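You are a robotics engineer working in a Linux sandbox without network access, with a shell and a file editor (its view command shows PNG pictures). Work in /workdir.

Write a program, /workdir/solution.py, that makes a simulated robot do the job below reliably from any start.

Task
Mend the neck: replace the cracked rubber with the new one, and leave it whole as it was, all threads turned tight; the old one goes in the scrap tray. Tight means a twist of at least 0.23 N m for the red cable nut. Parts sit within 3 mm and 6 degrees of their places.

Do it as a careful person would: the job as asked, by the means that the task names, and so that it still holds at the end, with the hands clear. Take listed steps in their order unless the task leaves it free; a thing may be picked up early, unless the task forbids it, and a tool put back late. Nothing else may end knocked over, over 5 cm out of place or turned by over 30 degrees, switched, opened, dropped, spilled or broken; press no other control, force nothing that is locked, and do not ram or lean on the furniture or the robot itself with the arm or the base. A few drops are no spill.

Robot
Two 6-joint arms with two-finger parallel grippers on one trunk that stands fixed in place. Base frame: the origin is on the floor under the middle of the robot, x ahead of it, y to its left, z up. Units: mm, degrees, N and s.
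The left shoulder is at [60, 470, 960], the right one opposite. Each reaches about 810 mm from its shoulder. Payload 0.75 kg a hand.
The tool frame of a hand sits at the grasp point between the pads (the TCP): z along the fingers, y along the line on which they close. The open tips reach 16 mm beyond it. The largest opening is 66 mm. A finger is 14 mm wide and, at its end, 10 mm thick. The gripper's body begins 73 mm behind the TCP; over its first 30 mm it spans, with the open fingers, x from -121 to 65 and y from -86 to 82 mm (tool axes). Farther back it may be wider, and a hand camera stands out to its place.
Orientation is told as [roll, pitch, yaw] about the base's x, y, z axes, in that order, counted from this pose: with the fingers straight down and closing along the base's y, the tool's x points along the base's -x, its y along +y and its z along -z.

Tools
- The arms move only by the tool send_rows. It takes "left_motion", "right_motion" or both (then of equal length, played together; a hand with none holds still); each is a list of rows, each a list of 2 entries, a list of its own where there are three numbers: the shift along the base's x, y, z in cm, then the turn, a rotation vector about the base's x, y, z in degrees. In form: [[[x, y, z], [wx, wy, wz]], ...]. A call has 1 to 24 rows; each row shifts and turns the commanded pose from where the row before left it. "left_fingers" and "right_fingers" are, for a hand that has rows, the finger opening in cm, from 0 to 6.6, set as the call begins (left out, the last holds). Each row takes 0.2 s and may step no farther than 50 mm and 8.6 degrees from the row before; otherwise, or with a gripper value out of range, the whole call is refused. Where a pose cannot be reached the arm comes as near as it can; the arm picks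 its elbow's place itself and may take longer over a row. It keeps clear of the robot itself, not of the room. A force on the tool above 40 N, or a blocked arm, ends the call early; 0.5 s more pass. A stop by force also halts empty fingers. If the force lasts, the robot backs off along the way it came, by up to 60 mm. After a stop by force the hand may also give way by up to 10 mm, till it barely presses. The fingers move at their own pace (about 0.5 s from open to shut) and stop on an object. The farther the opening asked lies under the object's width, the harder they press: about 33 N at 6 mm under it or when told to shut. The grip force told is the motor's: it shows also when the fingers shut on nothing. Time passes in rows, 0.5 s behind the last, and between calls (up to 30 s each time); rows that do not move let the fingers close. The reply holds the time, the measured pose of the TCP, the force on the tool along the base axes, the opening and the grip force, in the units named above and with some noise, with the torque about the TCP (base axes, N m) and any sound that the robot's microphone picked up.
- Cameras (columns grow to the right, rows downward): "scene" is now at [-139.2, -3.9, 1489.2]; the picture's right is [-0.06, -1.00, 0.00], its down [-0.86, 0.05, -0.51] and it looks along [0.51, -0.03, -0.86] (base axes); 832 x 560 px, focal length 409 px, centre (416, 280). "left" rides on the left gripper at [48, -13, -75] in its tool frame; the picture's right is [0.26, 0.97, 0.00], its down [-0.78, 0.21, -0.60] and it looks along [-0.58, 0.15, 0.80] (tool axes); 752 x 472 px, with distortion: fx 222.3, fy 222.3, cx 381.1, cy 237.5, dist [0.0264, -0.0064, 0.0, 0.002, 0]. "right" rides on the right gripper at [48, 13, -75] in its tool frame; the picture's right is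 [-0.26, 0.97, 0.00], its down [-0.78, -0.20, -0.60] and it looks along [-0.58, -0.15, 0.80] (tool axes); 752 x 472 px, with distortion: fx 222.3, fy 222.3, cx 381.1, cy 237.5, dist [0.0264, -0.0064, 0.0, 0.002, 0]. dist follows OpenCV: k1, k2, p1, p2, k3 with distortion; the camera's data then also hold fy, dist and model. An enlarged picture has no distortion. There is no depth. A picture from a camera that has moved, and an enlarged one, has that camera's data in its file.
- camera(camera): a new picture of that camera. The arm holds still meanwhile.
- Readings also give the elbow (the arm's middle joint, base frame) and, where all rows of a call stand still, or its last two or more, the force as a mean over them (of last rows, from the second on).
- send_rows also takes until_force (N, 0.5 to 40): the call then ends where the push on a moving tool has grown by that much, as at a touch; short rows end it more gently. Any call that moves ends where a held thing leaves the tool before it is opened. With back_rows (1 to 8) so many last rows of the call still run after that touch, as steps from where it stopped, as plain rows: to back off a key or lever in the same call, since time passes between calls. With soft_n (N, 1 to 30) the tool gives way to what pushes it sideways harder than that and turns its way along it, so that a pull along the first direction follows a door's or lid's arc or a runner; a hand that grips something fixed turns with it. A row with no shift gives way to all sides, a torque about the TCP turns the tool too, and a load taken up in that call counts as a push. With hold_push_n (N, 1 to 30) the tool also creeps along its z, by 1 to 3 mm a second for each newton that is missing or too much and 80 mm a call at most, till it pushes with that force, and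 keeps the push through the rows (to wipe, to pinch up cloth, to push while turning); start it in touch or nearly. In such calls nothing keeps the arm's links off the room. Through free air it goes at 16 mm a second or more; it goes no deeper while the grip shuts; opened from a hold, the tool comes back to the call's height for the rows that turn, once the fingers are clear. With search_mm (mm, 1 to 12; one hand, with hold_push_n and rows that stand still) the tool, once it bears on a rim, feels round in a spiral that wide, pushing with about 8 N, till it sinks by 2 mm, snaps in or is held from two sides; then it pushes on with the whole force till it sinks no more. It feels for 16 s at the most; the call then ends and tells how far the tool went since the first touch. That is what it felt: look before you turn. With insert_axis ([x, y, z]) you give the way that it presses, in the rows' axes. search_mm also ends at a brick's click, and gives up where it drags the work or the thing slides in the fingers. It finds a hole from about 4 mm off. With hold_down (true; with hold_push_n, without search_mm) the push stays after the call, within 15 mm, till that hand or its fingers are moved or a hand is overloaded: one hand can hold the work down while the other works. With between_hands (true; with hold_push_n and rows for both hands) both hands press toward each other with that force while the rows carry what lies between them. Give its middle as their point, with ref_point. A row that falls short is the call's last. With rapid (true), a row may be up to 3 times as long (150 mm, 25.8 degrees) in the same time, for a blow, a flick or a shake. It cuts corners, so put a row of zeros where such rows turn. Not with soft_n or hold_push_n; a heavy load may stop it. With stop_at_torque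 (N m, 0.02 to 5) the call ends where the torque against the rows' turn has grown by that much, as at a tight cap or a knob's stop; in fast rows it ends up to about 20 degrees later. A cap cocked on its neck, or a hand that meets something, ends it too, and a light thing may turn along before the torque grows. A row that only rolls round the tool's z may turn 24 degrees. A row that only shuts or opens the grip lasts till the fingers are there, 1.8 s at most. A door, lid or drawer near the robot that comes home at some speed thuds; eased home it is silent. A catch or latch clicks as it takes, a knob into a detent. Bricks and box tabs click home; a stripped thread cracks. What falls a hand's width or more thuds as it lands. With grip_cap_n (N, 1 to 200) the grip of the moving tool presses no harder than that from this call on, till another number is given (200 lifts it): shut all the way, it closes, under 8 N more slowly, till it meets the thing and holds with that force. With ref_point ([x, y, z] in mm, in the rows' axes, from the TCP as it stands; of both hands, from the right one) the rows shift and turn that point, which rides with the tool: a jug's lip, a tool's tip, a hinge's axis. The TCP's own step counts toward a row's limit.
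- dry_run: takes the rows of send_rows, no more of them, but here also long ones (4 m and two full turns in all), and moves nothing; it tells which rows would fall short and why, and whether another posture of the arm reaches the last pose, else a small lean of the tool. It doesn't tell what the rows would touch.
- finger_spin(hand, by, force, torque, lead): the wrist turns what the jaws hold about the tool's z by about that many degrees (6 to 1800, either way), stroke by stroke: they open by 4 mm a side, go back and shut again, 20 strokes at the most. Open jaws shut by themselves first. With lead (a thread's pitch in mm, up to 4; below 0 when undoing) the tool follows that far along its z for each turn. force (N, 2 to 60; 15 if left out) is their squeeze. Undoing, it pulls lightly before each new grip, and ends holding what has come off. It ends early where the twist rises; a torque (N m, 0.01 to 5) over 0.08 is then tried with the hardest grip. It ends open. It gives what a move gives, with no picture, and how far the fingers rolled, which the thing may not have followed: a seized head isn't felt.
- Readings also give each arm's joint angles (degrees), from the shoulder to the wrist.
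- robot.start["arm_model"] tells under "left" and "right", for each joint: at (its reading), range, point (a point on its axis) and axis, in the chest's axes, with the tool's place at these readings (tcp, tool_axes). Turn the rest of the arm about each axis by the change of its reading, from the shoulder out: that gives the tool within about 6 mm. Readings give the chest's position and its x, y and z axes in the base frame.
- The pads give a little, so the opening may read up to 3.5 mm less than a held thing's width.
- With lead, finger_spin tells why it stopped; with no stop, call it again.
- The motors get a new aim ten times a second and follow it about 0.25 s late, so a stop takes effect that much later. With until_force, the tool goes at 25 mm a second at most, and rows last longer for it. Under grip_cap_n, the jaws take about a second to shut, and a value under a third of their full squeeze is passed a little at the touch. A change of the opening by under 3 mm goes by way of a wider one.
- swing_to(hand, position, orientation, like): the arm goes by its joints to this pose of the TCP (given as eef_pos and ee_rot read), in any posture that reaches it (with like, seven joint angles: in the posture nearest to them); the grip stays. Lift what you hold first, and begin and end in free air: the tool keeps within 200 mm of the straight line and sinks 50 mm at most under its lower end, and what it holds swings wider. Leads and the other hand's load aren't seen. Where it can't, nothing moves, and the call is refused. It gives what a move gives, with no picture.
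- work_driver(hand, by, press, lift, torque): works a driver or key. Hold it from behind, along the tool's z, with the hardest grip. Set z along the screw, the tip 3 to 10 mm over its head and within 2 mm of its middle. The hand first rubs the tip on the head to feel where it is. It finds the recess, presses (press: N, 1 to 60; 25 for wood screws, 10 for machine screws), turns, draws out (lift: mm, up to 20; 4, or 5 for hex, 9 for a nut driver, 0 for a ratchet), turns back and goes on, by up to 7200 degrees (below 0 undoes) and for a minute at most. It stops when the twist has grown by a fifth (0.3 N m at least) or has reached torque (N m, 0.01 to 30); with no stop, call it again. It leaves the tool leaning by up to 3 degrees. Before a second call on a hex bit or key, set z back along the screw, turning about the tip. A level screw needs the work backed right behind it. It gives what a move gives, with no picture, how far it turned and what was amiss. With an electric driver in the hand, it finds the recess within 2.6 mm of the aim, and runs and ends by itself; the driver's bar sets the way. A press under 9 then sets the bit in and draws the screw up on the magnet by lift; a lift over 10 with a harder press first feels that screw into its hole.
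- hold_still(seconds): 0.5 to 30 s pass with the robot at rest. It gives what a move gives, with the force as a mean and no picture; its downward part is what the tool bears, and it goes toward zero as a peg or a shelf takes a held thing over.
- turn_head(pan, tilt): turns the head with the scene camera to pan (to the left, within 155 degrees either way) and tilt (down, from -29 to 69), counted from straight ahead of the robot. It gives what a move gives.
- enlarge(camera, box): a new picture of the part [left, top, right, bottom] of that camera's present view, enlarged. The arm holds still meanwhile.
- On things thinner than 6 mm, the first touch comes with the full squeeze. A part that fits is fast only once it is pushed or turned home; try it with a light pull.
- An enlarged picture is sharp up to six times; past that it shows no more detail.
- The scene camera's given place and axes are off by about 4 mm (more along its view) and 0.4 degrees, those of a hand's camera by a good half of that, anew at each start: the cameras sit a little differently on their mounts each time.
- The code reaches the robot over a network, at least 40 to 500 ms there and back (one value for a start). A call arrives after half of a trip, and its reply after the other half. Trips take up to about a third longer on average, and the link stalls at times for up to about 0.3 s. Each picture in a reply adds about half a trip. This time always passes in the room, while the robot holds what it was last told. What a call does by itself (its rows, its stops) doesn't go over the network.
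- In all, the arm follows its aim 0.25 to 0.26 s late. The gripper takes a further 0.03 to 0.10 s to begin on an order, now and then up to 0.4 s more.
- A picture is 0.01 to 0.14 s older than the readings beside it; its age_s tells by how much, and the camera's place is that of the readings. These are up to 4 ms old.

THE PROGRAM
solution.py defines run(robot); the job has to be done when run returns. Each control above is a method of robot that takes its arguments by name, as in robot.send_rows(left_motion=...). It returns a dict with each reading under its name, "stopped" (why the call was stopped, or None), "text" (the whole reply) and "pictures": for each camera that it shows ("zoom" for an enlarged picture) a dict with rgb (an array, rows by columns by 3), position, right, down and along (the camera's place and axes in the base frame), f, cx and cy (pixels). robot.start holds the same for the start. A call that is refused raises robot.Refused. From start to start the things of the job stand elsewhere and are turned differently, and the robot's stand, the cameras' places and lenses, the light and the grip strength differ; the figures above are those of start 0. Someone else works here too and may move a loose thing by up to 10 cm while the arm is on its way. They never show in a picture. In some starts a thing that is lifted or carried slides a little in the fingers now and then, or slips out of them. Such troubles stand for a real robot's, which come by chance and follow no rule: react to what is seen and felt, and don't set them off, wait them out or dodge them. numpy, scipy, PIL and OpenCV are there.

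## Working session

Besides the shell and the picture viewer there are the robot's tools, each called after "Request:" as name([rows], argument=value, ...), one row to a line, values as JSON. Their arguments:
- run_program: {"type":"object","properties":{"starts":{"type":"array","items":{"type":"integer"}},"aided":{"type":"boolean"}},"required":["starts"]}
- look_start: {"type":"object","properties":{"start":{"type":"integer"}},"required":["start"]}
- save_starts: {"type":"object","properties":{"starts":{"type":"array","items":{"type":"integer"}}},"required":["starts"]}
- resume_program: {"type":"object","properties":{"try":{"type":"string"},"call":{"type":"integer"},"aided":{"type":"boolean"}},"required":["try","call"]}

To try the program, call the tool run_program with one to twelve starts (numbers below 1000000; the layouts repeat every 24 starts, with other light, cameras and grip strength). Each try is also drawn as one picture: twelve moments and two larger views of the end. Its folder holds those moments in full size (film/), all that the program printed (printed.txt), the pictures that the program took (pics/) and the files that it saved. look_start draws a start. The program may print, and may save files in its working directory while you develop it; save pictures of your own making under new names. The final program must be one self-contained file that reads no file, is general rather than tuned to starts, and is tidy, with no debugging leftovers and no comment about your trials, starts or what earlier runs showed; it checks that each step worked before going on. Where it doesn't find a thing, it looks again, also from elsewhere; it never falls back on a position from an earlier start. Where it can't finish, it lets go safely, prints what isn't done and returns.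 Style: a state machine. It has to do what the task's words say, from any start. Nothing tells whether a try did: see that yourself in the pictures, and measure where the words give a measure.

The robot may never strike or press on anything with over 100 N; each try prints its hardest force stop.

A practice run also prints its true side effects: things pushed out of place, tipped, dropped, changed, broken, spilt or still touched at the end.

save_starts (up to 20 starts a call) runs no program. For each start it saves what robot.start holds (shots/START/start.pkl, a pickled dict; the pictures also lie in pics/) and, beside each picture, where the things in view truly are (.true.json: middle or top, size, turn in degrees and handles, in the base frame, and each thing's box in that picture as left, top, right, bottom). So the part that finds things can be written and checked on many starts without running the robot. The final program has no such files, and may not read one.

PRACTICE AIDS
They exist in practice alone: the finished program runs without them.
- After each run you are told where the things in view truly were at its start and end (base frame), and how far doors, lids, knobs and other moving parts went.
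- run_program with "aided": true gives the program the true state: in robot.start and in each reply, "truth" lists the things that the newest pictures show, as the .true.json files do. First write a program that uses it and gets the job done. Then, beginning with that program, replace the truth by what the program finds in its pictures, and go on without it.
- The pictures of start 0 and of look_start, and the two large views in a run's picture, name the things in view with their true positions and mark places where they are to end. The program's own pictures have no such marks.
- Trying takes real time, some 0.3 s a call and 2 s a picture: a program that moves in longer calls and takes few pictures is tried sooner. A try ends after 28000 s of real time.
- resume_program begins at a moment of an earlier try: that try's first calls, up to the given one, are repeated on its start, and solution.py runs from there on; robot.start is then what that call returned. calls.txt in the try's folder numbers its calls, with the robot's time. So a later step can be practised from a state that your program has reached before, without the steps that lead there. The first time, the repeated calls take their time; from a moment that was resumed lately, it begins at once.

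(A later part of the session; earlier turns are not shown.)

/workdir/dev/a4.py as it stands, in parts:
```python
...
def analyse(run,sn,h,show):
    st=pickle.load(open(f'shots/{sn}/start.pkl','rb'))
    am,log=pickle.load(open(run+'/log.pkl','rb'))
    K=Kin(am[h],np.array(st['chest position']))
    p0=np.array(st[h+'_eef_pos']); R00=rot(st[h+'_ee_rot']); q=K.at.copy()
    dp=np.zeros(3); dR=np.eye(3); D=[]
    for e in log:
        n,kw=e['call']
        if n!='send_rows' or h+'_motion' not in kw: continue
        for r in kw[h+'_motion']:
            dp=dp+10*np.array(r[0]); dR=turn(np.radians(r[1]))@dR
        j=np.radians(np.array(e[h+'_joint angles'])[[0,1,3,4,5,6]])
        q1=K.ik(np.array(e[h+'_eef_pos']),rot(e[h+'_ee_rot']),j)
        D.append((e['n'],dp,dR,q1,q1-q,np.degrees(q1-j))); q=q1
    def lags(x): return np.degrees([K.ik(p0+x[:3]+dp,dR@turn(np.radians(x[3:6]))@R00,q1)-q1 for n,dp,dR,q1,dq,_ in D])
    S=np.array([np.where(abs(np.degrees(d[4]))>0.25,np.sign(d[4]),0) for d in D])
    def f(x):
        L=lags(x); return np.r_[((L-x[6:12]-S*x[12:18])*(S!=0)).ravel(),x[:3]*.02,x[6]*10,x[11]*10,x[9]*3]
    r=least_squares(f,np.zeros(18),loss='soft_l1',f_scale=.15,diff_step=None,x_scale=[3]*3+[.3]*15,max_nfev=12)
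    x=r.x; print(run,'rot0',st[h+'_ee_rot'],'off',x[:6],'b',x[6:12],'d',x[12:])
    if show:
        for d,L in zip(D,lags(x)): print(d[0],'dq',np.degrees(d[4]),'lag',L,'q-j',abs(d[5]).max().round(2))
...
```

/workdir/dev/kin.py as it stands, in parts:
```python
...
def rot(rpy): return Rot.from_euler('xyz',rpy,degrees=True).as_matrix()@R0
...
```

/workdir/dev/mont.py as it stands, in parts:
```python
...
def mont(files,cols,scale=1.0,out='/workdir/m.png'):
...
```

View /workdir/m.png

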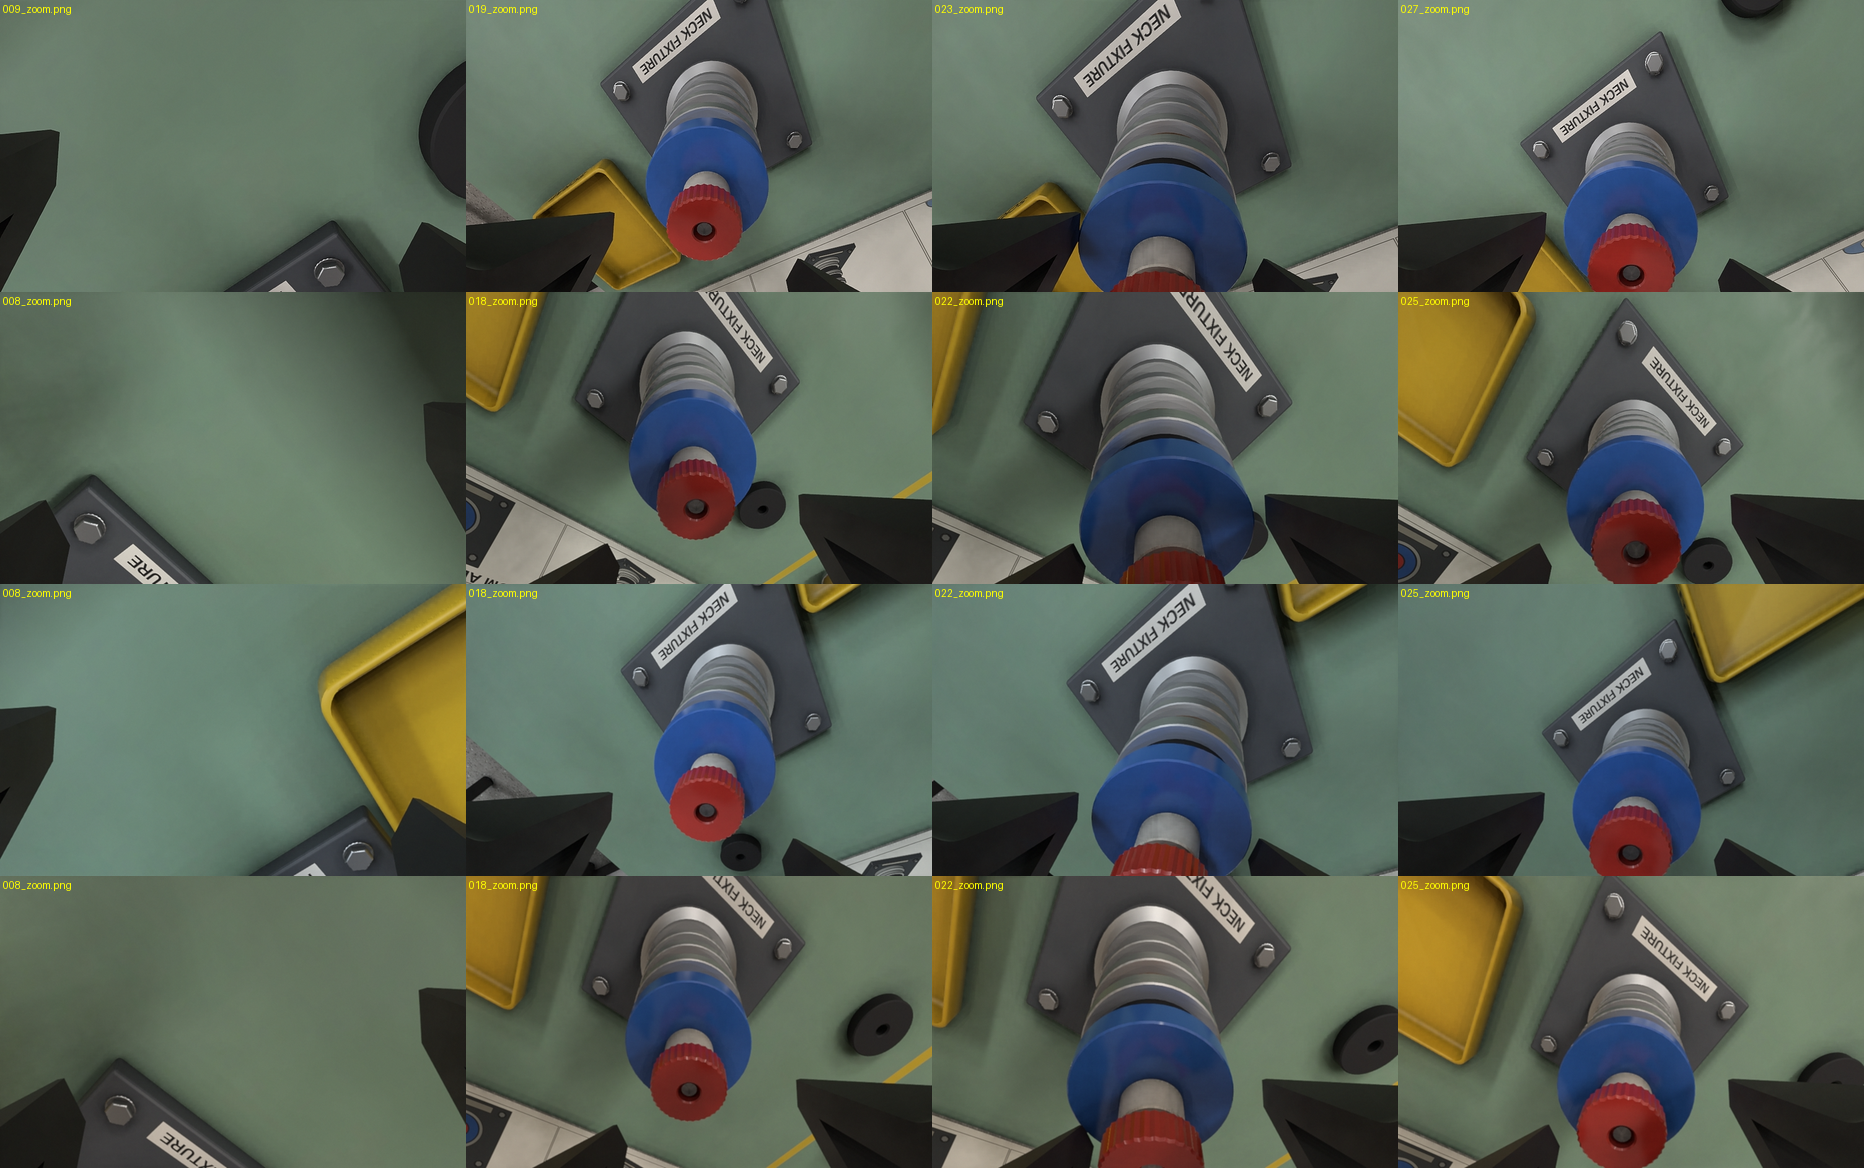

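```bash
cd /workdir; cat > dev/v2.py <<'EOF'
import numpy as np, cv2, json, glob, pickle
from scipy.spatial.transform import Rotation as Rot
from collections import namedtuple
UP=np.array([0,0,1.])
def load(f):
    j=json.load(open(f.replace('.png','.json'))); j['rgb']=cv2.imread(f)[:,:,::-1].copy(); return j
def unit(v): return v/np.linalg.norm(v,axis=-1,keepdims=True)
def turn(w): return Rot.from_rotvec(w).as_matrix()
def rotvec(R): return Rot.from_matrix(R).as_rotvec()
COL=dict(table=(108,138,115),plate=(68,68,76),label=(200,195,190),metal=(150,150,150),blue=(40,75,150),red=(150,45,40),black=(32,32,33),white=(170,170,168),brown=(130,85,45))
WH=np.array([[1,1,1],[1,-1,0],[1,1,-2.]]); WH=unit(WH)*np.array([[.4],[1],[1]])
def tone(rgb): return (np.log(np.asarray(rgb,np.float32)+25)@WH.T).astype(np.float32)
TONE={k:tone(v) for k,v in COL.items()}
Solid=namedtuple('Solid','base axis r h colour')
class View:
    def __init__(s,j):
        s.C=np.array(j['position'],float); R=np.array([j['right'],j['down'],j['along']],float)
        u,_,vt=np.linalg.svd(R); s.R=u@vt
        s.f,s.cx,s.cy=j['f'],j['cx'],j['cy']; s.rgb=j['rgb']
        s.img=cv2.GaussianBlur(s.rgb.astype(np.float32),(0,0),0.7)
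    def px(s,X):
        d=(np.asarray(X,float)-s.C)@s.R.T
        return np.stack([s.cx-.5+s.f*d[...,0]/d[...,2],s.cy-.5+s.f*d[...,1]/d[...,2]],-1)
    def ray(s,uv):
        uv=np.asarray(uv,float)
        return unit(np.stack([(uv[...,0]-s.cx+.5)/s.f,(uv[...,1]-s.cy+.5)/s.f,np.ones(uv.shape[:-1])],-1)@s.R)
    def at(s,uv,z):
        d=s.ray(uv); return s.C+d*((z-s.C[2])/d[...,2])[...,None]
    def sample(s,uv):
        uv=uv.astype(np.float32); sh=uv.shape[:-1]; uv=uv.reshape(sh[0],-1,2)
        return cv2.remap(s.img,uv[...,0],uv[...,1],cv2.INTER_LINEAR,borderMode=cv2.BORDER_REPLICATE).reshape(*sh,3)
def hits(C,D,s):
    o=C-s.base; oz=o@s.axis; dz=D@s.axis; op=o-oz*s.axis; dp=D-dz[:,None]*s.axis
    A=(dp*dp).sum(1)+1e-12; B=dp@op; disc=B*B-A*(op@op-s.r**2); q=np.sqrt(np.maximum(disc,0))
    dz=np.where(abs(dz)<1e-9,1e-9,dz); z0,z1=-oz/dz,(s.h-oz)/dz
    t0=np.maximum((-B-q)/A,np.minimum(z0,z1)); t1=np.minimum((-B+q)/A,np.maximum(z0,z1))
    return np.where((disc>0)&(t1>t0)&(t0>0),t0,np.inf)
def outline(C,s,n=72):
    a=s.axis; o=C-s.base; e1=unit(o-(o@a)*a); e2=np.cross(a,e1); rho=o@e1
    t=(np.arange(n)+.5)*2*np.pi/n; N=np.cos(t)[:,None]*e1+np.sin(t)[:,None]*e2
    near=rho*np.cos(t)>s.r
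    X=s.base+s.r*N+np.where(near,0,s.h)[:,None]*a; T=np.cross(a,N); tag=np.where(near,'b','t')
    if rho>s.r*1.1:
        t0=np.arccos(s.r/rho); m=max(2,int(s.h/2.5)); z=(np.arange(m)+.5)/m*s.h
        for sg in (1,-1):
            M=np.cos(t0)*e1+sg*np.sin(t0)*e2
            X=np.vstack([X,s.base+s.r*M+z[:,None]*a]); T=np.vstack([T,np.tile(a,(m,1))]); N=np.vstack([N,np.tile(M,(m,1))]); tag=np.r_[tag,['s']*m]
    return X,T,N,tag
def seg(a,b,out,n):
    t=(np.arange(n)+.5)/n
    return a+t[:,None]*(b-a),np.tile(unit(b-a),(n,1)),np.tile(out,(n,1))
G=dict(lx0=-52.5,lx1=-39.5,ly=31,pt=60,pb=60)
def plate_edges(C,N):
    out=[]
    for k in range(4):
        o=turn(UP*k*np.pi/2); e,side=o[:,0],o[:,1]
        z=740 if (C-N)@e>60 else 749.5
        out.append((*seg(N+60*e-55*side+z*UP,N+60*e+55*side+z*UP,e,30),'plate',f'p{z}'))
    x0,x1,y=G['lx0'],G['lx1'],G['ly']
    for k,(a,b,e,n) in enumerate([((x0,-y),(x0,y),(-1,0,0),20),((x1,-y),(x1,y),(1,0,0),20),((x0,-y),(x1,-y),(0,-1,0),5),((x0,y),(x1,y),(0,1,0),5)]):
        out.append((*seg(N+[*a,750],N+[*b,750],np.array(e,float),n),'label',f'l{k}'))
    return out
def edges(v,N,solids):
    groups=plate_edges(v.C,N)
    for i,s in enumerate(solids):
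        X,T,M,tag=outline(v.C,s)
        for g in 'bts':
            m=tag==g
            if m.any(): groups.append((X[m],T[m],M[m],s.colour,f'{g}{i}'))
    X,T,M=[np.vstack([g[k] for g in groups]) for k in range(3)]
    cin=np.concatenate([[g[3]]*len(g[0]) for g in groups]); ids=np.concatenate([[g[4]]*len(g[0]) for g in groups])
    uv=v.px(X); t=unit(v.px(X+.1*T)-uv); n=np.stack([-t[:,1],t[:,0]],1); n*=np.sign(((v.px(X+.1*M)-uv)*n).sum(1))[:,None]
    L=np.linalg.norm(X-v.C,axis=1); ok=np.ones(len(X),bool)
    names=np.array([s.colour for s in solids]+['plate','table'])
    cols=[]
    for off in (-3,1,3.5):
        D=v.ray(uv+off*n); Ts=[hits(v.C,D,s) for s in solids]
        tp=(750-v.C[2])/D[:,2]; on=abs((v.C+tp[:,None]*D-N)[:,:2]).max(1)<60
        Ts=np.array(Ts+[np.where(on,tp,np.inf),np.full(len(X),1e4)])
        cols.append(names[Ts.argmin(0)])
        if off>0: ok&=Ts.min(0)>L-3
    ok&=(cols[1]==cols[2])&(cols[1]!=cin)&((cols[0]==cin)|(cin=='label')&(cols[0]=='plate')|(cin=='plate')&(cols[0]=='table'))
    H,W=v.img.shape[:2]; ok&=(uv[:,0]>4)&(uv[:,0]<W-5)&(uv[:,1]>4)&(uv[:,1]<H-5)
    step=np.array([TONE[b]-TONE[a] for a,b in zip(cin[ok],cols[1][ok])])
    return X[ok],uv[ok],n[ok],step,ids[ok]
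def measure(v,uv,n,step,rng):
    st=0.5 if rng<8 else 1.; m=int(rng/st)+int(2/st)+2; k=np.arange(-m,m+1)*st; t=np.stack([-n[:,1],n[:,0]],1)
    P=uv[:,None,None]+k[None,:,None,None]*n[:,None,None]+np.array([-1.5,0,1.5])[None,None,:,None]*t[:,None,None]
    I=v.sample(P).mean(2); Tn=tone(I); w=int(2/st)
    Dl=Tn[:,2*w:]-Tn[:,:-2*w]; size=np.linalg.norm(step,axis=1)[:,None]
    along=(Dl*unit(step)[:,None]).sum(2); cos=along/(np.linalg.norm(Dl,axis=2)+1e-6)
    good=np.clip(along/(0.5*size),0,1)*np.clip(cos,0,1)**2
    Gd=np.linalg.norm(I[:,2:]-I[:,:-2],axis=2)[:,w-1:I.shape[1]-w-1]; k=k[w:-w]
    pk=(Gd[:,1:-1]>=Gd[:,2:])&(Gd[:,1:-1]>Gd[:,:-2])
    sc=pk*good[:,1:-1]*np.minimum(Gd[:,1:-1]/(2*st)/5,1)
    i=(sc*np.exp(-0.5*(k[1:-1]/rng*1.2)**2)).argmax(1)+1; r=np.arange(len(uv))
    a,b,c=Gd[r,i-1],Gd[r,i],Gd[r,i+1]; d=k[i]+st*np.clip(0.5*(a-c)/np.minimum(a-2*b+c,-1e-6),-1,1)
    q=sc[r,i-1]
    return uv+d[:,None]*n,np.where(q>0.2,q,0)
def fit_cam(v,N,solids,rngs,prior=(20,0.1)):
    C0,R0=v.C.copy(),v.R.copy()
    for rng in rngs:
        X,uv,n,step,ids=edges(v,N,solids)
        q,w=measure(v,uv,n,step,rng)
        for it in range(3):
            res=((v.px(X)-q)*n).sum(1)
            d=(X-v.C)@v.R.T
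            g=np.stack([n[:,0],n[:,1],-(n[:,0]*d[:,0]+n[:,1]*d[:,1])/d[:,2]],1)*v.f/d[:,2:3]@v.R
            J=np.hstack([-g,-np.cross(X-v.C,g)])
            s=max(rng/3,0.7); W=w/(1+(res/s)**2)**2/s**2
            x=np.r_[v.C-C0,rotvec(v.R.T@R0)]
            P=np.diag([prior[0]**-2]*3+[prior[1]**-2]*3)
            H=J.T@(J*W[:,None])+P; dx=-np.linalg.solve(H,J.T@(W*res)+P@x)
            v.C=v.C+dx[:3]; v.R=v.R@turn(dx[3:]).T
    return X,ids,res,w,np.linalg.inv(H)
def draw(v,X,col=None,sc=1,box=None):
    im=cv2.resize(v.rgb,None,fx=sc,fy=sc,interpolation=cv2.INTER_CUBIC)
    for i,p in enumerate((v.px(X)+.5)*sc-.5): cv2.circle(im,(int(p[0]*16),int(p[1]*16)),14,(0,255,0) if col is None or col[i] else (255,0,255),-1,cv2.LINE_AA,4)
    if box: im=im[box[1]*sc:box[3]*sc,box[0]*sc:box[2]*sc]
    return im
def stack(N):
    S=[(35,754,756,'metal'),(29,756,772,'metal'),(24,772,788,'black'),(28.5,788.5,796.5,'metal'),(24,797,813,'black'),(28.5,813.5,821.5,'metal'),(24,822,838,'brown'),(28.5,838.5,846.5,'metal'),(24,847,863,'black'),(28.5,863.5,874.5,'blue'),(11,875.3,888.7,'white'),(15,894,905,'red')]
    return [Solid(N+a*UP,UP,r,b-a,c) for r,a,b,c in S]
EOF
cat > dev/a5.py <<'EOF'
import sys; sys.path.insert(0,'dev')
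from v2 import *; from mont import mont
np.set_printoptions(precision=2,suppress=True,linewidth=150)
ims=[]; RES={}
def redc(v):
    r=v.rgb.astype(int); m=((r[...,0]>1.8*r[...,1])&(r[...,0]>1.8*r[...,2])&(r[...,0]>70)).astype(np.uint8)
    n,l,st,c=cv2.connectedComponentsWithStats(m); i=1+st[1:,4].argmax(); return c[i]
for sn,N in [(2,(435,73)),(7,(385,-27)),(13,(435,23)),(14,(435,-27))]:
  N=np.array([*N,0.]); E=np.eye(3); dT=np.zeros(3)
  for k,f in enumerate(sorted(glob.glob(f'runs/007_start{sn}/pics/*_zoom.png'))):
    if k in (1,2): continue
    v=View(load(f)); C0,R0=v.C.copy(),v.R.copy(); sg=1 if N[1]>0 else -1
    tcp=C0+ (np.array([-48,13*sg,75.])@np.array([[0.26*sg,0.97,0],[-0.78,0.21*sg,-0.6],[-0.58,0.15*sg,0.8]]).T)@R0
    if k in (0,3):
        a=unit(v.ray(redc(v))); b=unit(N+[0,0,900]-v.C)
        if k==0: v.R=v.R@turn(np.cross(a,b)).T
        else: v.C=v.C+(b-a)*np.linalg.norm(N+[0,0,900]-v.C)
    else: v.C=tcp+dT+E@(C0-tcp); v.R=R0@E.T
    X,ids,res,w,cov=fit_cam(v,N,stack(N),[25,20,15,10,6,4,3,2,2],prior=(4,.01) if k==0 else (10,.1))
    if k:
        E=v.R.T@R0; dT=v.C+E@(tcp-C0)-tcp
    print(sn,f[-12:-9],'dC',v.C-C0,'dTCP',dT,'rot',np.degrees(rotvec(v.R.T@R0)),'inl',np.mean((abs(res)<1)&(w>0)).round(2),np.sqrt(np.diag(cov))[[0,2,3,5]]*[1,1,57,57])
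    for i in set(ids): RES.setdefault((k==0,str(i)),[]).extend((res*np.linalg.norm(X-v.C,axis=1)/v.f)[(ids==i)&(w>0)])
    if k in (0,4,5,7): ims.append(draw(v,X,(abs(res)<1)&(w>0),1,(160,0,600,472)))
print({k:(round(float(np.median(r)),2),len(r)) for k,r in sorted(RES.items()) if len(r)>20})
mont(ims[:8],4)
EOF
python3 dev/a5.py
```

```text
2 005 dC [4.46 1.34 3.46] dTCP [0. 0. 0.] rot [-0.33  0.72 -0.23] inl 0.68 [0.8  0.38 0.03 0.08]
2 016 dC [-1.24  1.74  0.14] dTCP [-1.57  3.2  -0.94] rot [ 1.39  0.24 -0.1 ] inl 0.61 [0.17 0.15 0.04 0.13]
2 019 dC [-1.23  1.58 -0.29] dTCP [-1.53  3.1  -1.38] rot [1.26 0.34 0.13] inl 0.56 [0.11 0.09 0.03 0.1 ]
2 023 dC [-0.98  1.56 -0.38] dTCP [-1.3   3.03 -1.46] rot [1.24 0.34 0.1 ] inl 0.54 [0.08 0.06 0.03 0.08]
2 027 dC [-1.46  1.82  0.16] dTCP [-1.72  3.67 -0.59] rot [1.31 0.25 0.18] inl 0.54 [0.1  0.11 0.03 0.07]
2 031 dC [ 0.91 -1.67 -2.51] dTCP [ 0.15  1.31 -0.48] rot [2.3  0.55 0.05] inl 0.55 [0.12 0.11 0.04 0.1 ]
2 035 dC [-1.71  1.86  0.26] dTCP [-1.92  3.71 -0.5 ] rot [1.32 0.22 0.17] inl 0.54 [0.1  0.11 0.03 0.07]
2 039 dC [-0.31  3.74  0.2 ] dTCP [ 0.19  4.6  -0.35] rot [ 1.16 -0.12  0.86] inl 0.57 [0.12 0.11 0.03 0.12]
2 043 dC [-1.27  1.73 -0.53] dTCP [-1.6   3.21 -1.63] rot [1.25 0.35 0.09] inl 0.56 [0.11 0.09 0.03 0.1 ]
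7 004 dC [-5.04  5.15 12.12] dTCP [0. 0. 0.] rot [-0.16  0.84 -0.47] inl 0.65 [0.64 0.29 0.02 0.06]
7 015 dC [ 4.34  1.8  -0.68] dTCP [ 2.62  3.34 -0.86] rot [-0.    0.21  1.91] inl 0.66 [0.23 0.16 0.04 0.24]
7 018 dC [ 4.01  1.64 -1.  ] dTCP [ 2.46  2.91 -1.25] rot [-0.04  0.27  1.63] inl 0.6 [0.19 0.09 0.03 0.21]
7 022 dC [ 3.06  1.65 -1.17] dTCP [ 1.93  2.27 -1.57] rot [-0.19  0.32  1.02] inl 0.51 [0.13 0.09 0.03 0.15]
7 025 dC [ 2.78 -2.24 -2.13] dTCP [ 1.04  1.6  -1.33] rot [1.49 0.08 2.86] inl 0.58 [0.11 0.11 0.03 0.07]
7 029 dC [-2.6   2.79 -2.16] dTCP [-3.28  1.51 -2.01] rot [0.49 0.01 2.34] inl 0.61 [0.09 0.1  0.03 0.13]
7 033 dC [ 2.9  -2.27 -2.59] dTCP [ 1.09  1.55 -1.8 ] rot [1.5  0.13 2.81] inl 0.54 [0.1  0.11 0.03 0.07]
7 037 dC [-2.76 -2.89 -1.48] dTCP [-0.38 -1.91 -1.84] rot [0.41 0.07 2.89] inl 0.54 [0.09 0.11 0.03 0.06]
7 041 dC [ 3.72  1.66 -0.68] dTCP [ 2.25  2.83 -0.95] rot [-0.09  0.24  1.57] inl 0.63 [0.18 0.09 0.03 0.2 ]
13 004 dC [1.79 1.58 6.12] dTCP [0. 0. 0.] rot [ 0.1   0.42 -0.4 ] inl 0.6 [0.69 0.39 0.03 0.11]
13 015 dC [-1.56  7.45  5.39] dTCP [-3.44  4.78  5.63] rot [-2.92  2.11  0.64] inl 0.53 [0.2  0.19 0.04 0.14]
13 018 dC [1.53 6.1  5.23] dTCP [-0.89  4.16  4.61] rot [-2.76  3.03  1.36] inl 0.58 [0.12 0.09 0.04 0.11]
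13 022 dC [1.94 5.49 4.87] dTCP [-0.06  4.13  4.2 ] rot [-2.71  3.03  1.94] inl 0.5 [0.1  0.08 0.04 0.11]
13 025 dC [1.82 7.39 5.17] dTCP [-1.64  4.45  4.51] rot [-2.71  2.98  0.93] inl 0.53 [0.11 0.11 0.05 0.11]
13 029 dC [2.6  4.37 6.26] dTCP [-1.77  1.66  4.39] rot [-2.08  2.64  1.04] inl 0.57 [0.12 0.14 0.04 0.1 ]
13 033 dC [1.77 7.12 5.29] dTCP [-1.62  4.17  4.73] rot [-2.75  2.96  1.03] inl 0.54 [0.11 0.11 0.05 0.1 ]
13 037 dC [4.36 7.77 1.57] dTCP [1.23 3.75 4.86] rot [-2.52  2.78  1.  ] inl 0.43 [0.15 0.14 0.03 0.18]
14 004 dC [ 5.21 -0.26  8.01] dTCP [0. 0. 0.] rot [ 0.08  0.22 -0.29] inl 0.73 [0.8  0.38 0.03 0.09]
14 015 dC [-2.5   5.97  2.07] dTCP [0.05 6.29 4.37] rot [ 0.31 -2.32 -0.03] inl 0.66 [0.19 0.16 0.03 0.22]
14 018 dC [-2.64  5.67  1.47] dTCP [-0.18  5.88  3.61] rot [ 0.24 -2.21 -0.05] inl 0.62 [0.16 0.09 0.03 0.21]
14 022 dC [-3.55  4.09  1.65] dTCP [-1.45  4.99  4.02] rot [ 0.37 -2.33  0.55] inl 0.56 [0.1  0.09 0.02 0.13]
14 025 dC [-4.59  4.04 -0.69] dTCP [-0.64  5.5   2.15] rot [ 0.95 -3.18  0.32] inl 0.48 [0.11 0.11 0.04 0.09]
14 029 dC [-3.42  6.88  3.6 ] dTCP [-0.76  7.77  2.33] rot [ 0.94 -2.14  0.46] inl 0.67 [0.1  0.09 0.03 0.09]
14 033 dC [-4.55  4.83  0.14] dTCP [-0.7   5.73  2.77] rot [ 0.47 -3.16  0.4 ] inl 0.52 [0.11 0.09 0.03 0.1 ]
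14 037 dC [-7.33  5.73  2.27] dTCP [-3.06  6.53  2.11] rot [ 0.58 -3.05  0.31] inl 0.53 [0.12 0.13 0.04 0.08]
14 041 dC [-3.34  4.71  1.57] dTCP [-1.03  5.49  3.86] rot [ 0.34 -2.36  0.46] inl 0.64 [0.14 0.08 0.03 0.16]
{(False, 'b0'): (0.03, 266), (False, 'b10'): (0.03, 721), (False, 'b11'): (0.33, 478), (False, 'b7'): (-0.03, 76), (False, 'b8'): (0.36, 52), (False, 'b9'): (-0.05, 550), (False, 'l0'): (0.14, 68), (False, 'l2'): (-0.8, 34), (False, 'l3'): (-1.17, 27), (False, 'p749.5'): (-0.03, 1602), (False, 's0'): (0.05, 79), (False, 's10'): (-0.02, 22), (False, 's11'): (-0.0, 227), (False, 's5'): (-0.22, 43), (False, 's7'): (-0.13, 100), (False, 's9'): (-0.09, 245), (False, 't0'): (0.35, 484), (False, 't11'): (0.09, 736), (False, 't5'): (-0.17, 68), (False, 't9'): (0.0, 886), (True, 'b10'): (0.05, 144), (True, 'b11'): (0.56, 119), (True, 'b2'): (0.09, 114), (True, 'b3'): (-0.49, 83), (True, 'b4'): (0.16, 118), (True, 'b5'): (-0.38, 100), (True, 'b6'): (0.28, 120), (True, 'b7'): (-0.24, 91), (True, 'b8'): (0.42, 123), (True, 'b9'): (-0.09, 121), (True, 'l0'): (-1.18, 49), (True, 'p740'): (0.0, 95), (True, 'p749.5'): (-0.05, 179), (True, 's11'): (0.01, 32), (True, 's3'): (-0.19, 24), (True, 's5'): (-0.17, 24), (True, 's7'): (-0.18, 21), (True, 's9'): (0.03, 32), (True, 't0'): (0.18, 64), (True, 't11'): (0.05, 144), (True, 't3'): (-0.18, 28), (True, 't5'): (-0.13, 27), (True, 't9'): (0.07, 96)}
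```

View /workdir/m.png

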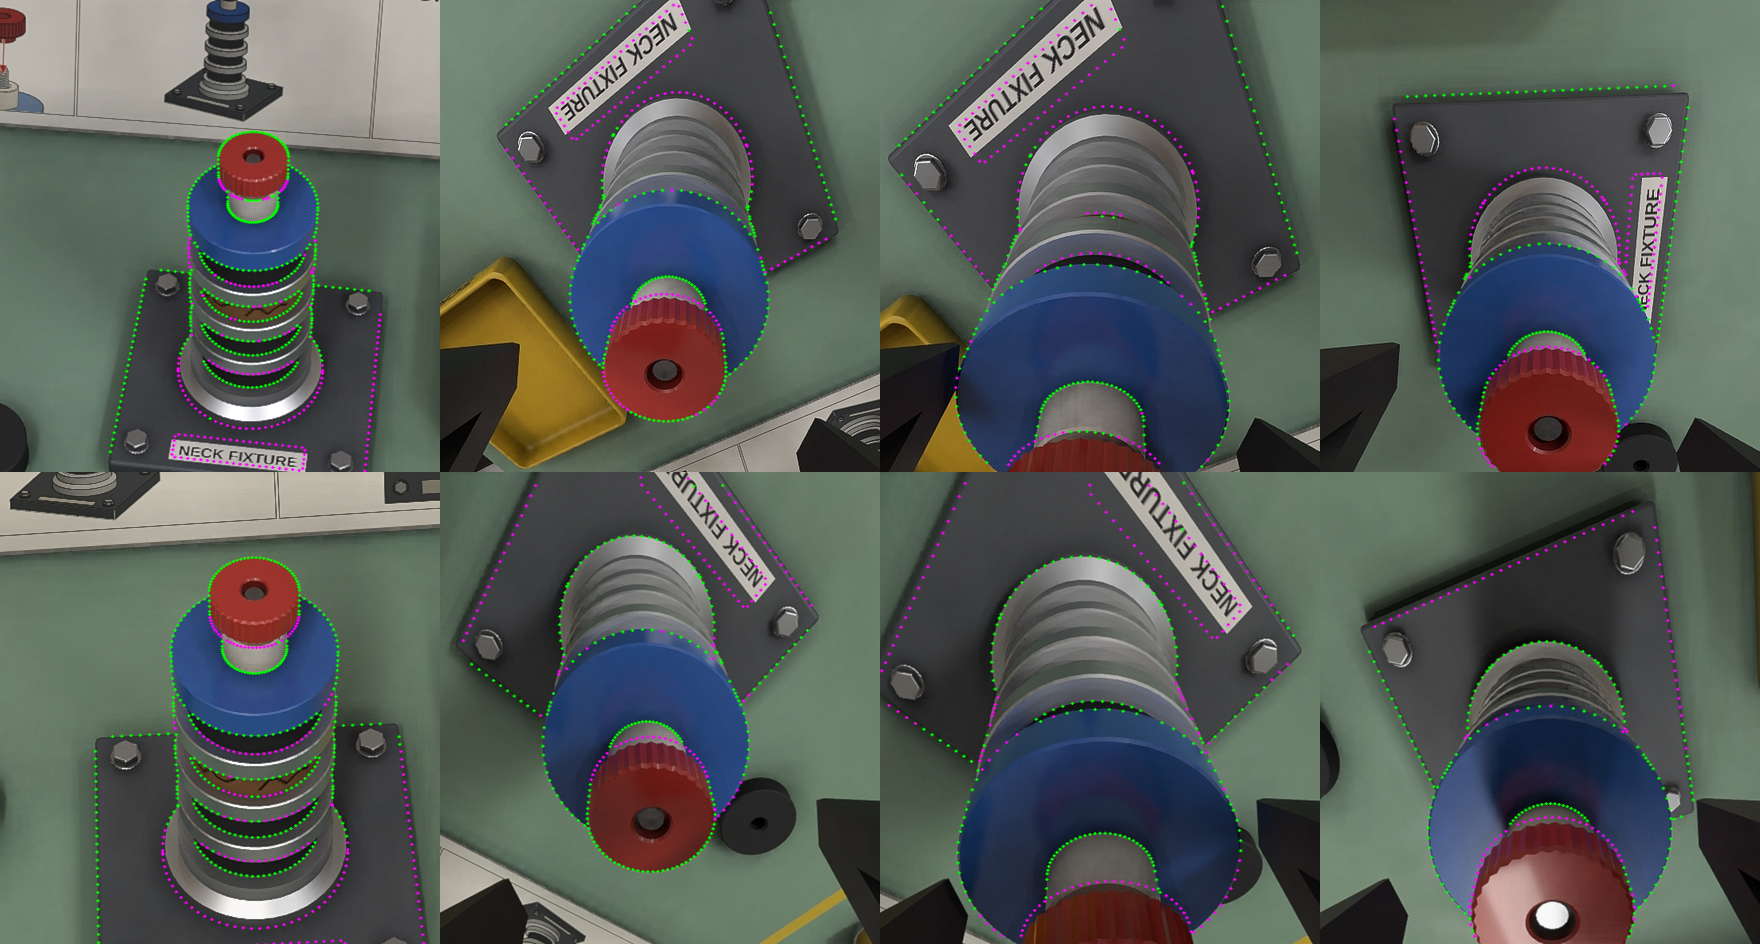

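```bash
cd /workdir; python3 - <<'EOF'
import re
s=open('dev/v2.py').read()
s=s.replace("G=dict(lx0=-52.5,lx1=-39.5,ly=31,pt=60,pb=60)","G=dict(lx0=-54.5,lx1=-42,ly=32,pr=60,pz=751.5,lz=752)")
s=s.replace("z=740 if (C-N)@e>60 else 749.5","z=740 if (C-N)@e>60 else G['pz']; r=G['pr']")
s=s.replace("seg(N+60*e-55*side+z*UP,N+60*e+55*side+z*UP,e,30),'plate',f'p{z}')","seg(N+r*e-55*side+z*UP,N+r*e+55*side+z*UP,e,30),'plate','pb' if z==740 else 'pt')")
s=s.replace("seg(N+[*a,750],N+[*b,750]","seg(N+[*a,G['lz']],N+[*b,G['lz']]")
s=s.replace("(35,754,756,'metal')","(35,757,758,'metal')")
s=s.replace("return X[ok],uv[ok],n[ok],step,ids[ok]","v.M=M[ok]; return X[ok],uv[ok],n[ok],step,ids[ok]")
open('dev/v2.py','w').write(s)
EOF
cat > dev/a6.py <<'EOF'
import sys; sys.path.insert(0,'dev')
from v2 import *; from mont import mont
np.set_printoptions(precision=2,suppress=True,linewidth=150)
def redc(v):
    r=v.rgb.astype(int); m=((r[...,0]>1.8*r[...,1])&(r[...,0]>1.8*r[...,2])&(r[...,0]>70)).astype(np.uint8)
    n,l,st,c=cv2.connectedComponentsWithStats(m); i=1+st[1:,4].argmax(); return c[i]
V=[]
for sn,N in [(2,(435,73)),(7,(385,-27)),(13,(435,23)),(14,(435,-27))]:
  N=np.array([*N,0.]); E=np.eye(3); dT=np.zeros(3)
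  for k,f in enumerate(sorted(glob.glob(f'runs/007_start{sn}/pics/*_zoom.png'))):
    if k in (1,2): continue
    v=View(load(f)); C0,R0=v.C.copy(),v.R.copy(); sg=1 if N[1]>0 else -1; v.C0,v.R0=C0,R0; v.k=k; v.sn=sn
    v.tcp=tcp=C0+ (np.array([-48,13*sg,75.])@np.array([[0.26*sg,0.97,0],[-0.78,0.21*sg,-0.6],[-0.58,0.15*sg,0.8]]).T)@R0
    if k in (0,3):
        a=unit(v.ray(redc(v))); b=unit(N+[0,0,900]-v.C)
        if k==0: v.R=v.R@turn(np.cross(a,b)).T
        else: v.C=v.C+(b-a)*np.linalg.norm(N+[0,0,900]-v.C)
    else: v.C=tcp+dT+E@(C0-tcp); v.R=R0@E.T
    fit_cam(v,N,stack(N),[25,20,15,10,6,4,3],prior=(4,.01) if k==0 else (10,.1))
    if k: E=v.R.T@R0; dT=v.C+E@(tcp-C0)-tcp
    V.append((v,N))
OFF={}
def key(i): return i
for rng in [8,8,6,4,3,3,2,2]:
    data=[]
    for v,N in V:
        X,uv,n,step,ids=edges(v,N,stack(N)); M=v.M
        for i in set(ids): OFF.setdefault(str(i),np.zeros(2))
        o=np.array([OFF[i] for i in ids]); X=X+o[:,:1]*M+o[:,1:]*UP
        q,w=measure(v,v.px(X),n,step,rng); data.append((X,M,n,ids,q,w))
    names=sorted(OFF); ix={k:i for i,k in enumerate(names)}; ng=2*len(names); nt=ng+6*len(V)
    H=np.zeros((nt,nt)); gr=np.zeros(nt); allr=[]
    for c,((v,N),(X,M,n,ids,q,w)) in enumerate(zip(V,data)):
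        res=((v.px(X)-q)*n).sum(1); d=(X-v.C)@v.R.T
        g=np.stack([n[:,0],n[:,1],-(n[:,0]*d[:,0]+n[:,1]*d[:,1])/d[:,2]],1)*v.f/d[:,2:3]@v.R
        J=np.zeros((len(X),nt)); J[:,ng+6*c:ng+6*c+6]=np.hstack([-g,-np.cross(X-v.C,g)])
        ii=np.array([ix[i] for i in ids]); r=np.arange(len(X)); J[r,2*ii]=(g*M).sum(1); J[r,2*ii+1]=g[:,2]
        s=max(rng/3,.6); W=w/(1+(res/s)**2)**2
        H+=J.T@(J*W[:,None]); gr+=J.T@(W*res); allr+=list(res[w>0]); v.dbg=(X,res,w)
    for k,i in ix.items():
        p=np.array([1/1.**2,1/2.**2])
        if k in('t9','b9','s9'): p=np.array([1e4,3])
        if k=='pb': p=np.array([1,1e4])
        if k=='b10': p=np.array([1,1e3])
        H[[2*i,2*i+1],[2*i,2*i+1]]+=p; gr[2*i:2*i+2]+=p*OFF[k]
    for grp in (['l0','l1','l2','l3'],):
        for a,b in zip(grp,grp[1:]):
            e=np.zeros(nt); e[2*ix[a]+1]=1; e[2*ix[b]+1]=-1; H+=1e4*np.outer(e,e); gr+=1e4*e*(OFF[a][1]-OFF[b][1])
    H+=np.eye(nt)*1e-3
    dx=-np.linalg.solve(H,gr)
    for k,i in ix.items(): OFF[k]=OFF[k]+dx[2*i:2*i+2]
    for c,(v,N) in enumerate(V): d=dx[ng+6*c:ng+6*c+6]; v.C=v.C+d[:3]; v.R=v.R@turn(d[3:]).T
    print(rng,np.median(np.abs(allr)),len(allr))
sd=np.sqrt(np.diag(np.linalg.inv(H)))*.4
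for k,i in ix.items(): print(k,OFF[k],sd[2*i:2*i+2],end=' | ')
print()
for v,N in V:
    E=v.R.T@v.R0
    if v.k: print(v.sn,v.k,'dTCP',v.C+E@(v.tcp-v.C0)-v.tcp,'rot',np.degrees(rotvec(E)))
mont([draw(v,v.dbg[0],(abs(v.dbg[1])<1)&(v.dbg[2]>0),1,(160,0,600,472)) for v,N in V if v.k in(0,4,5,7) and v.sn==7],4)
EOF
python3 dev/a6.py
```

```text
8 0.48869961500168907 11700
8 0.16809802502393253 11746
6 0.23491507023573116 11680
4 0.18086257576942294 11464
3 0.12921306490896045 11259
3 0.11353821679947826 11210
2 0.10709823668003382 10938
2 0.10306333005427024 10928
b0 [-0.87  2.79] [0.02 0.08] | b10 [-0.01 -0.  ] [0.01 0.01] | b11 [-0.11  1.79] [0.01 0.04] | b2 [-0.08  0.74] [0.07 0.13] | b3 [ 0.14 -0.17] [0.08 0.14] | b4 [-0.06  0.69] [0.06 0.12] | b5 [ 0.04 -0.34] [0.04 0.08] | b6 [0.11 0.99] [0.06 0.12] | b7 [ 0.02 -0.31] [0.02 0.06] | b8 [-0.03  0.81] [0.03 0.09] | b9 [-0.   -0.25] [0.   0.04] | l0 [0.24 0.03] [0.02 0.07] | l1 [-1.55  0.03] [0.02 0.07] | l2 [0.16 0.03] [0.02 0.07] | l3 [0.2  0.03] [0.02 0.07] | pb [-0.57  0.  ] [0.07 0.  ] | pt [ 0.2  -1.37] [0.03 0.1 ] | s0 [-0.88 -0.02] [0.02 0.8 ] | s10 [ 0.02 -0.  ] [0.02 0.8 ] | s11 [-0.01  0.  ] [0.01 0.8 ] | s3 [0.12 0.  ] [0.04 0.8 ] | s5 [ 0.08 -0.01] [0.02 0.8 ] | s7 [ 0.05 -0.  ] [0.01 0.8 ] | s9 [0. 0.] [0.   0.23] | t0 [-0.88  1.8 ] [0.02 0.13] | t11 [-0.15 -0.17] [0.01 0.04] | t3 [ 0.14 -0.01] [0.05 0.47] | t5 [0.11 0.43] [0.02 0.41] | t7 [0.08 0.08] [0.04 0.62] | t9 [ 0.   -0.26] [0.   0.04] | 
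2 3 dTCP [-1.27  3.23 -1.25] rot [1.35 0.41 0.24]
2 4 dTCP [-1.41  2.97 -1.55] rot [1.37 0.45 0.16]
2 5 dTCP [-1.25  2.99 -1.55] rot [1.37 0.45 0.09]
2 6 dTCP [-1.63  3.58 -0.7 ] rot [1.43 0.37 0.2 ]
2 7 dTCP [ 0.24  2.05 -0.7 ] rot [1.24 0.7  0.17]
2 8 dTCP [-1.8   3.61 -0.7 ] rot [1.44 0.35 0.16]
2 9 dTCP [ 0.4   4.62 -0.62] rot [1.06 0.34 0.13]
2 10 dTCP [-1.49  3.11 -1.8 ] rot [1.35 0.46 0.15]
7 3 dTCP [ 1.79  2.6  -1.19] rot [ 0.44 -0.26  2.84]
7 4 dTCP [ 1.9   2.49 -1.38] rot [ 0.45 -0.25  2.77]
7 5 dTCP [ 1.73  2.26 -1.35] rot [ 0.36 -0.27  2.7 ]
7 6 dTCP [ 1.33  2.11 -2.05] rot [0.81 0.32 2.89]
7 7 dTCP [-3.12  1.48 -2.17] rot [0.59 0.55 2.89]
7 8 dTCP [ 1.2   2.05 -2.13] rot [0.81 0.3  2.87]
7 9 dTCP [-0.28 -2.03 -2.13] rot [0.55 0.23 2.88]
7 10 dTCP [ 1.72  2.48 -1.11] rot [ 0.39 -0.27  2.75]
13 3 dTCP [-1.26  4.24  4.35] rot [-2.82  3.2   1.19]
13 4 dTCP [-0.67  4.13  4.25] rot [-2.79  3.2   1.8 ]
13 5 dTCP [-0.04  4.16  4.16] rot [-2.75  3.14  2.31]
13 6 dTCP [-1.51  4.42  4.25] rot [-2.74  3.13  1.1 ]
13 7 dTCP [-1.64  1.93  4.11] rot [-2.27  2.81  1.02]
13 8 dTCP [-1.5   4.17  4.45] rot [-2.78  3.11  1.19]
13 9 dTCP [0.14 3.03 4.1 ] rot [-2.54  2.83  1.07]
14 3 dTCP [-0.88  5.72  3.92] rot [ 0.65 -2.87  0.36]
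14 4 dTCP [-0.87  5.47  3.41] rot [ 0.66 -2.86  0.55]
14 5 dTCP [-1.52  5.    3.79] rot [ 0.73 -2.99  0.76]
14 6 dTCP [-0.42  5.74  1.81] rot [ 0.68 -3.    0.39]
14 7 dTCP [-0.86  7.87  2.01] rot [ 0.81 -2.28  0.49]
14 8 dTCP [-0.36  5.7   2.26] rot [ 0.67 -2.95  0.43]
14 9 dTCP [-2.84  6.35  1.75] rot [ 0.71 -2.85  0.3 ]
14 10 dTCP [-1.36  5.33  3.31] rot [ 0.68 -2.96  0.6 ]
```

View /workdir/m.png

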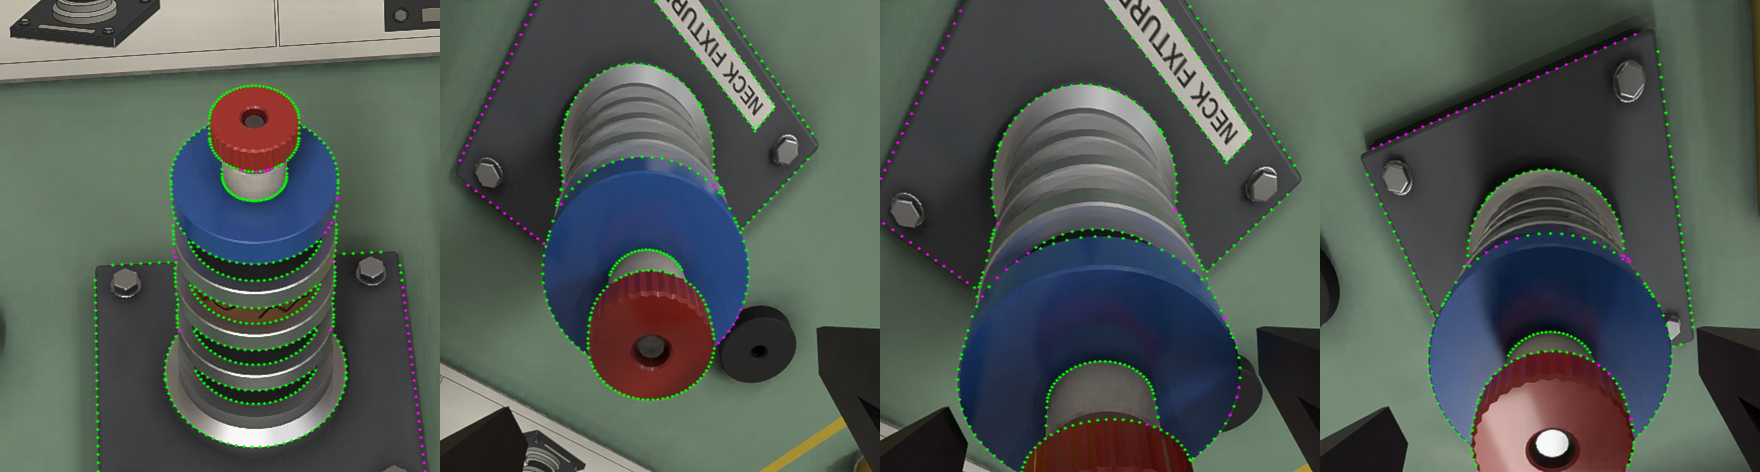

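```bash
cd /workdir
cat > dev/a7.py <<'EOF'
import sys; sys.path.insert(0,'dev')
from v2 import *; from kin import rot
from scipy.optimize import least_squares
np.set_printoptions(precision=2,suppress=True,linewidth=150)
am,log=pickle.load(open('runs/005_start0/log.pkl','rb'))
E=[e for e in log if e['call'][0]=='enlarge']
print([k for k in E[0]])
fs=sorted(glob.glob('runs/005_start0/pics/*_zoom.png'))
obs=[]
for f,e in zip(fs[:3],E):
    p=log[e['n']-2]; v=View(load(f)); R=rot(p['left_ee_rot']); op=p['left_opening']
    v.C=R.T@(v.C-p['left_eef_pos']); v.R=v.R@R; print(op,v.C,v.R.ravel(),v.f)
    m=(v.img[...,1]<75).astype(np.uint8)
    obs.append((v,op))
pts=[[(74,198),(69.5,285),(660.5,346),(624.5,416),(60,194),(672,347.5)],[(161.5,219.5),(152,305),(587,327),(554.5,400),(148,216),(599,329)],[(283.5,250),(268,330),(478,300),(450.5,376),(271,246.5),(490,302)]]
def f(x):
    r=[]
    for (v,op),P in zip(obs,pts):
        A=x[:3];B=x[3:6];Cc=x[6:9]; v.C=np.array([48,x[9],-75])
        X=[(A[0],-op/2-A[1],A[2]),(B[0],-op/2-B[1],B[2]),(A[0],op/2+A[1],A[2]),(B[0],op/2+B[1],B[2]),(Cc[0],-op/2-Cc[1],Cc[2]),(Cc[0],op/2+Cc[1],Cc[2])]
        r.append(v.px(X)-P)
    return np.ravel(r)
r=least_squares(f,[7,0,16,-7,0,16,7,1,16,-13]); print(r.x,r.fun)
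print(Rot.from_matrix(obs[0][0].R).as_euler('xyz',degrees=True))
for s in range(0,24,4):
    st=pickle.load(open(f'shots/{s}/start.pkl','rb'))
    for h in('left','right'):
        p=st['pictures'][h]; R=rot(st[h+'_ee_rot']); print(s,h,R.T@(p['position']-st[h+'_eef_pos']),(np.array([p['right'],p['down'],p['along']])@R).ravel().round(3),p['f'],p['cx'],p['cy'],p['dist'])
EOF
python3 dev/a7.py 2>&1 | cut -c1-220
```

```text
['stopped', 'text', '4.02 times; it has an f, cx and cy of its own', 'pics', 'call', 'n']
66.0 [ 47.38 -11.03 -73.5 ] [ 0.26  0.97  0.   -0.78  0.21 -0.6  -0.58  0.15  0.8 ] 893.2
48.1 [ 47.51 -11.21 -73.88] [ 0.26  0.97 -0.   -0.78  0.2  -0.6  -0.58  0.15  0.8 ] 893.2
21.9 [ 47.53 -11.25 -73.86] [ 0.25  0.97 -0.   -0.78  0.2  -0.6  -0.58  0.15  0.8 ] 893.2
[  8.27   0.02  15.78  -1.59  -0.12  15.48   8.37   1.4   15.73 -10.63] [ 0.92  1.5   0.75  1.24  1.17 -1.82  1.1  -0.92  1.2   1.36  1.23 -1.16 -1.34  1.25 -1.16  0.17  0.44 -1.07  0.19 -1.36 -1.08  0.74  0.23 -0.87
 -0.55  1.06 -0.76  2.19 -0.53 -1.2  -0.66 -1.67 -0.62  0.74 -0.38 -0.92]
[ 10.64  35.21 -71.81]
0 left [ 46.33 -11.86 -73.87] [ 0.26  0.97  0.   -0.78  0.2  -0.6  -0.58  0.15  0.8 ] 222.3 381.1 237.5 [ 0.03 -0.01  0.    0.    0.  ]
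0 right [ 47.27  12.32 -74.55] [-0.26  0.97  0.   -0.78 -0.2  -0.6  -0.58 -0.15  0.8 ] 222.3 381.1 237.5 [ 0.03 -0.01  0.    0.    0.  ]
4 left [ 46.72 -11.88 -73.95] [ 0.26  0.97  0.   -0.78  0.2  -0.6  -0.58  0.15  0.8 ] 222.3 381.1 237.5 [ 0.03 -0.01  0.    0.    0.  ]
4 right [ 47.57  12.5  -74.48] [-0.26  0.97  0.   -0.78 -0.2  -0.6  -0.58 -0.15  0.8 ] 222.3 381.1 237.5 [ 0.03 -0.01  0.    0.    0.  ]
8 left [ 48.15 -11.31 -73.62] [ 0.26  0.97 -0.   -0.78  0.21 -0.6  -0.58  0.15  0.8 ] 222.3 381.1 237.5 [ 0.03 -0.01  0.    0.    0.  ]
8 right [ 47.5   12.93 -74.48] [-0.26  0.97 -0.   -0.78 -0.21 -0.6  -0.58 -0.15  0.8 ] 222.3 381.1 237.5 [ 0.03 -0.01  0.    0.    0.  ]
12 left [ 48.83 -13.13 -73.71] [ 0.26  0.97  0.   -0.78  0.21 -0.6  -0.58  0.15  0.8 ] 222.3 381.1 237.5 [ 0.03 -0.01  0.    0.    0.  ]
12 right [ 47.67  12.59 -74.68] [-0.26  0.97  0.   -0.78 -0.2  -0.6  -0.58 -0.15  0.8 ] 222.3 381.1 237.5 [ 0.03 -0.01  0.    0.    0.  ]
16 left [ 49.47 -12.87 -73.62] [ 0.26  0.97 -0.   -0.78  0.2  -0.6  -0.58  0.15  0.8 ] 222.3 381.1 237.5 [ 0.03 -0.01  0.    0.    0.  ]
16 right [ 47.74  12.95 -74.71] [-0.26  0.97 -0.   -0.78 -0.2  -0.6  -0.58 -0.15  0.8 ] 222.3 381.1 237.5 [ 0.03 -0.01  0.    0.    0.  ]
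20 left [ 46.6  -11.76 -73.95] [ 0.26  0.97  0.   -0.78  0.21 -0.6  -0.58  0.15  0.8 ] 222.3 381.1 237.5 [ 0.03 -0.01  0.    0.    0.  ]
20 right [ 47.51  12.81 -74.6 ] [-0.26  0.97  0.   -0.78 -0.2  -0.6  -0.58 -0.15  0.8 ] 222.3 381.1 237.5 [ 0.03 -0.01  0.    0.    0.  ]
```

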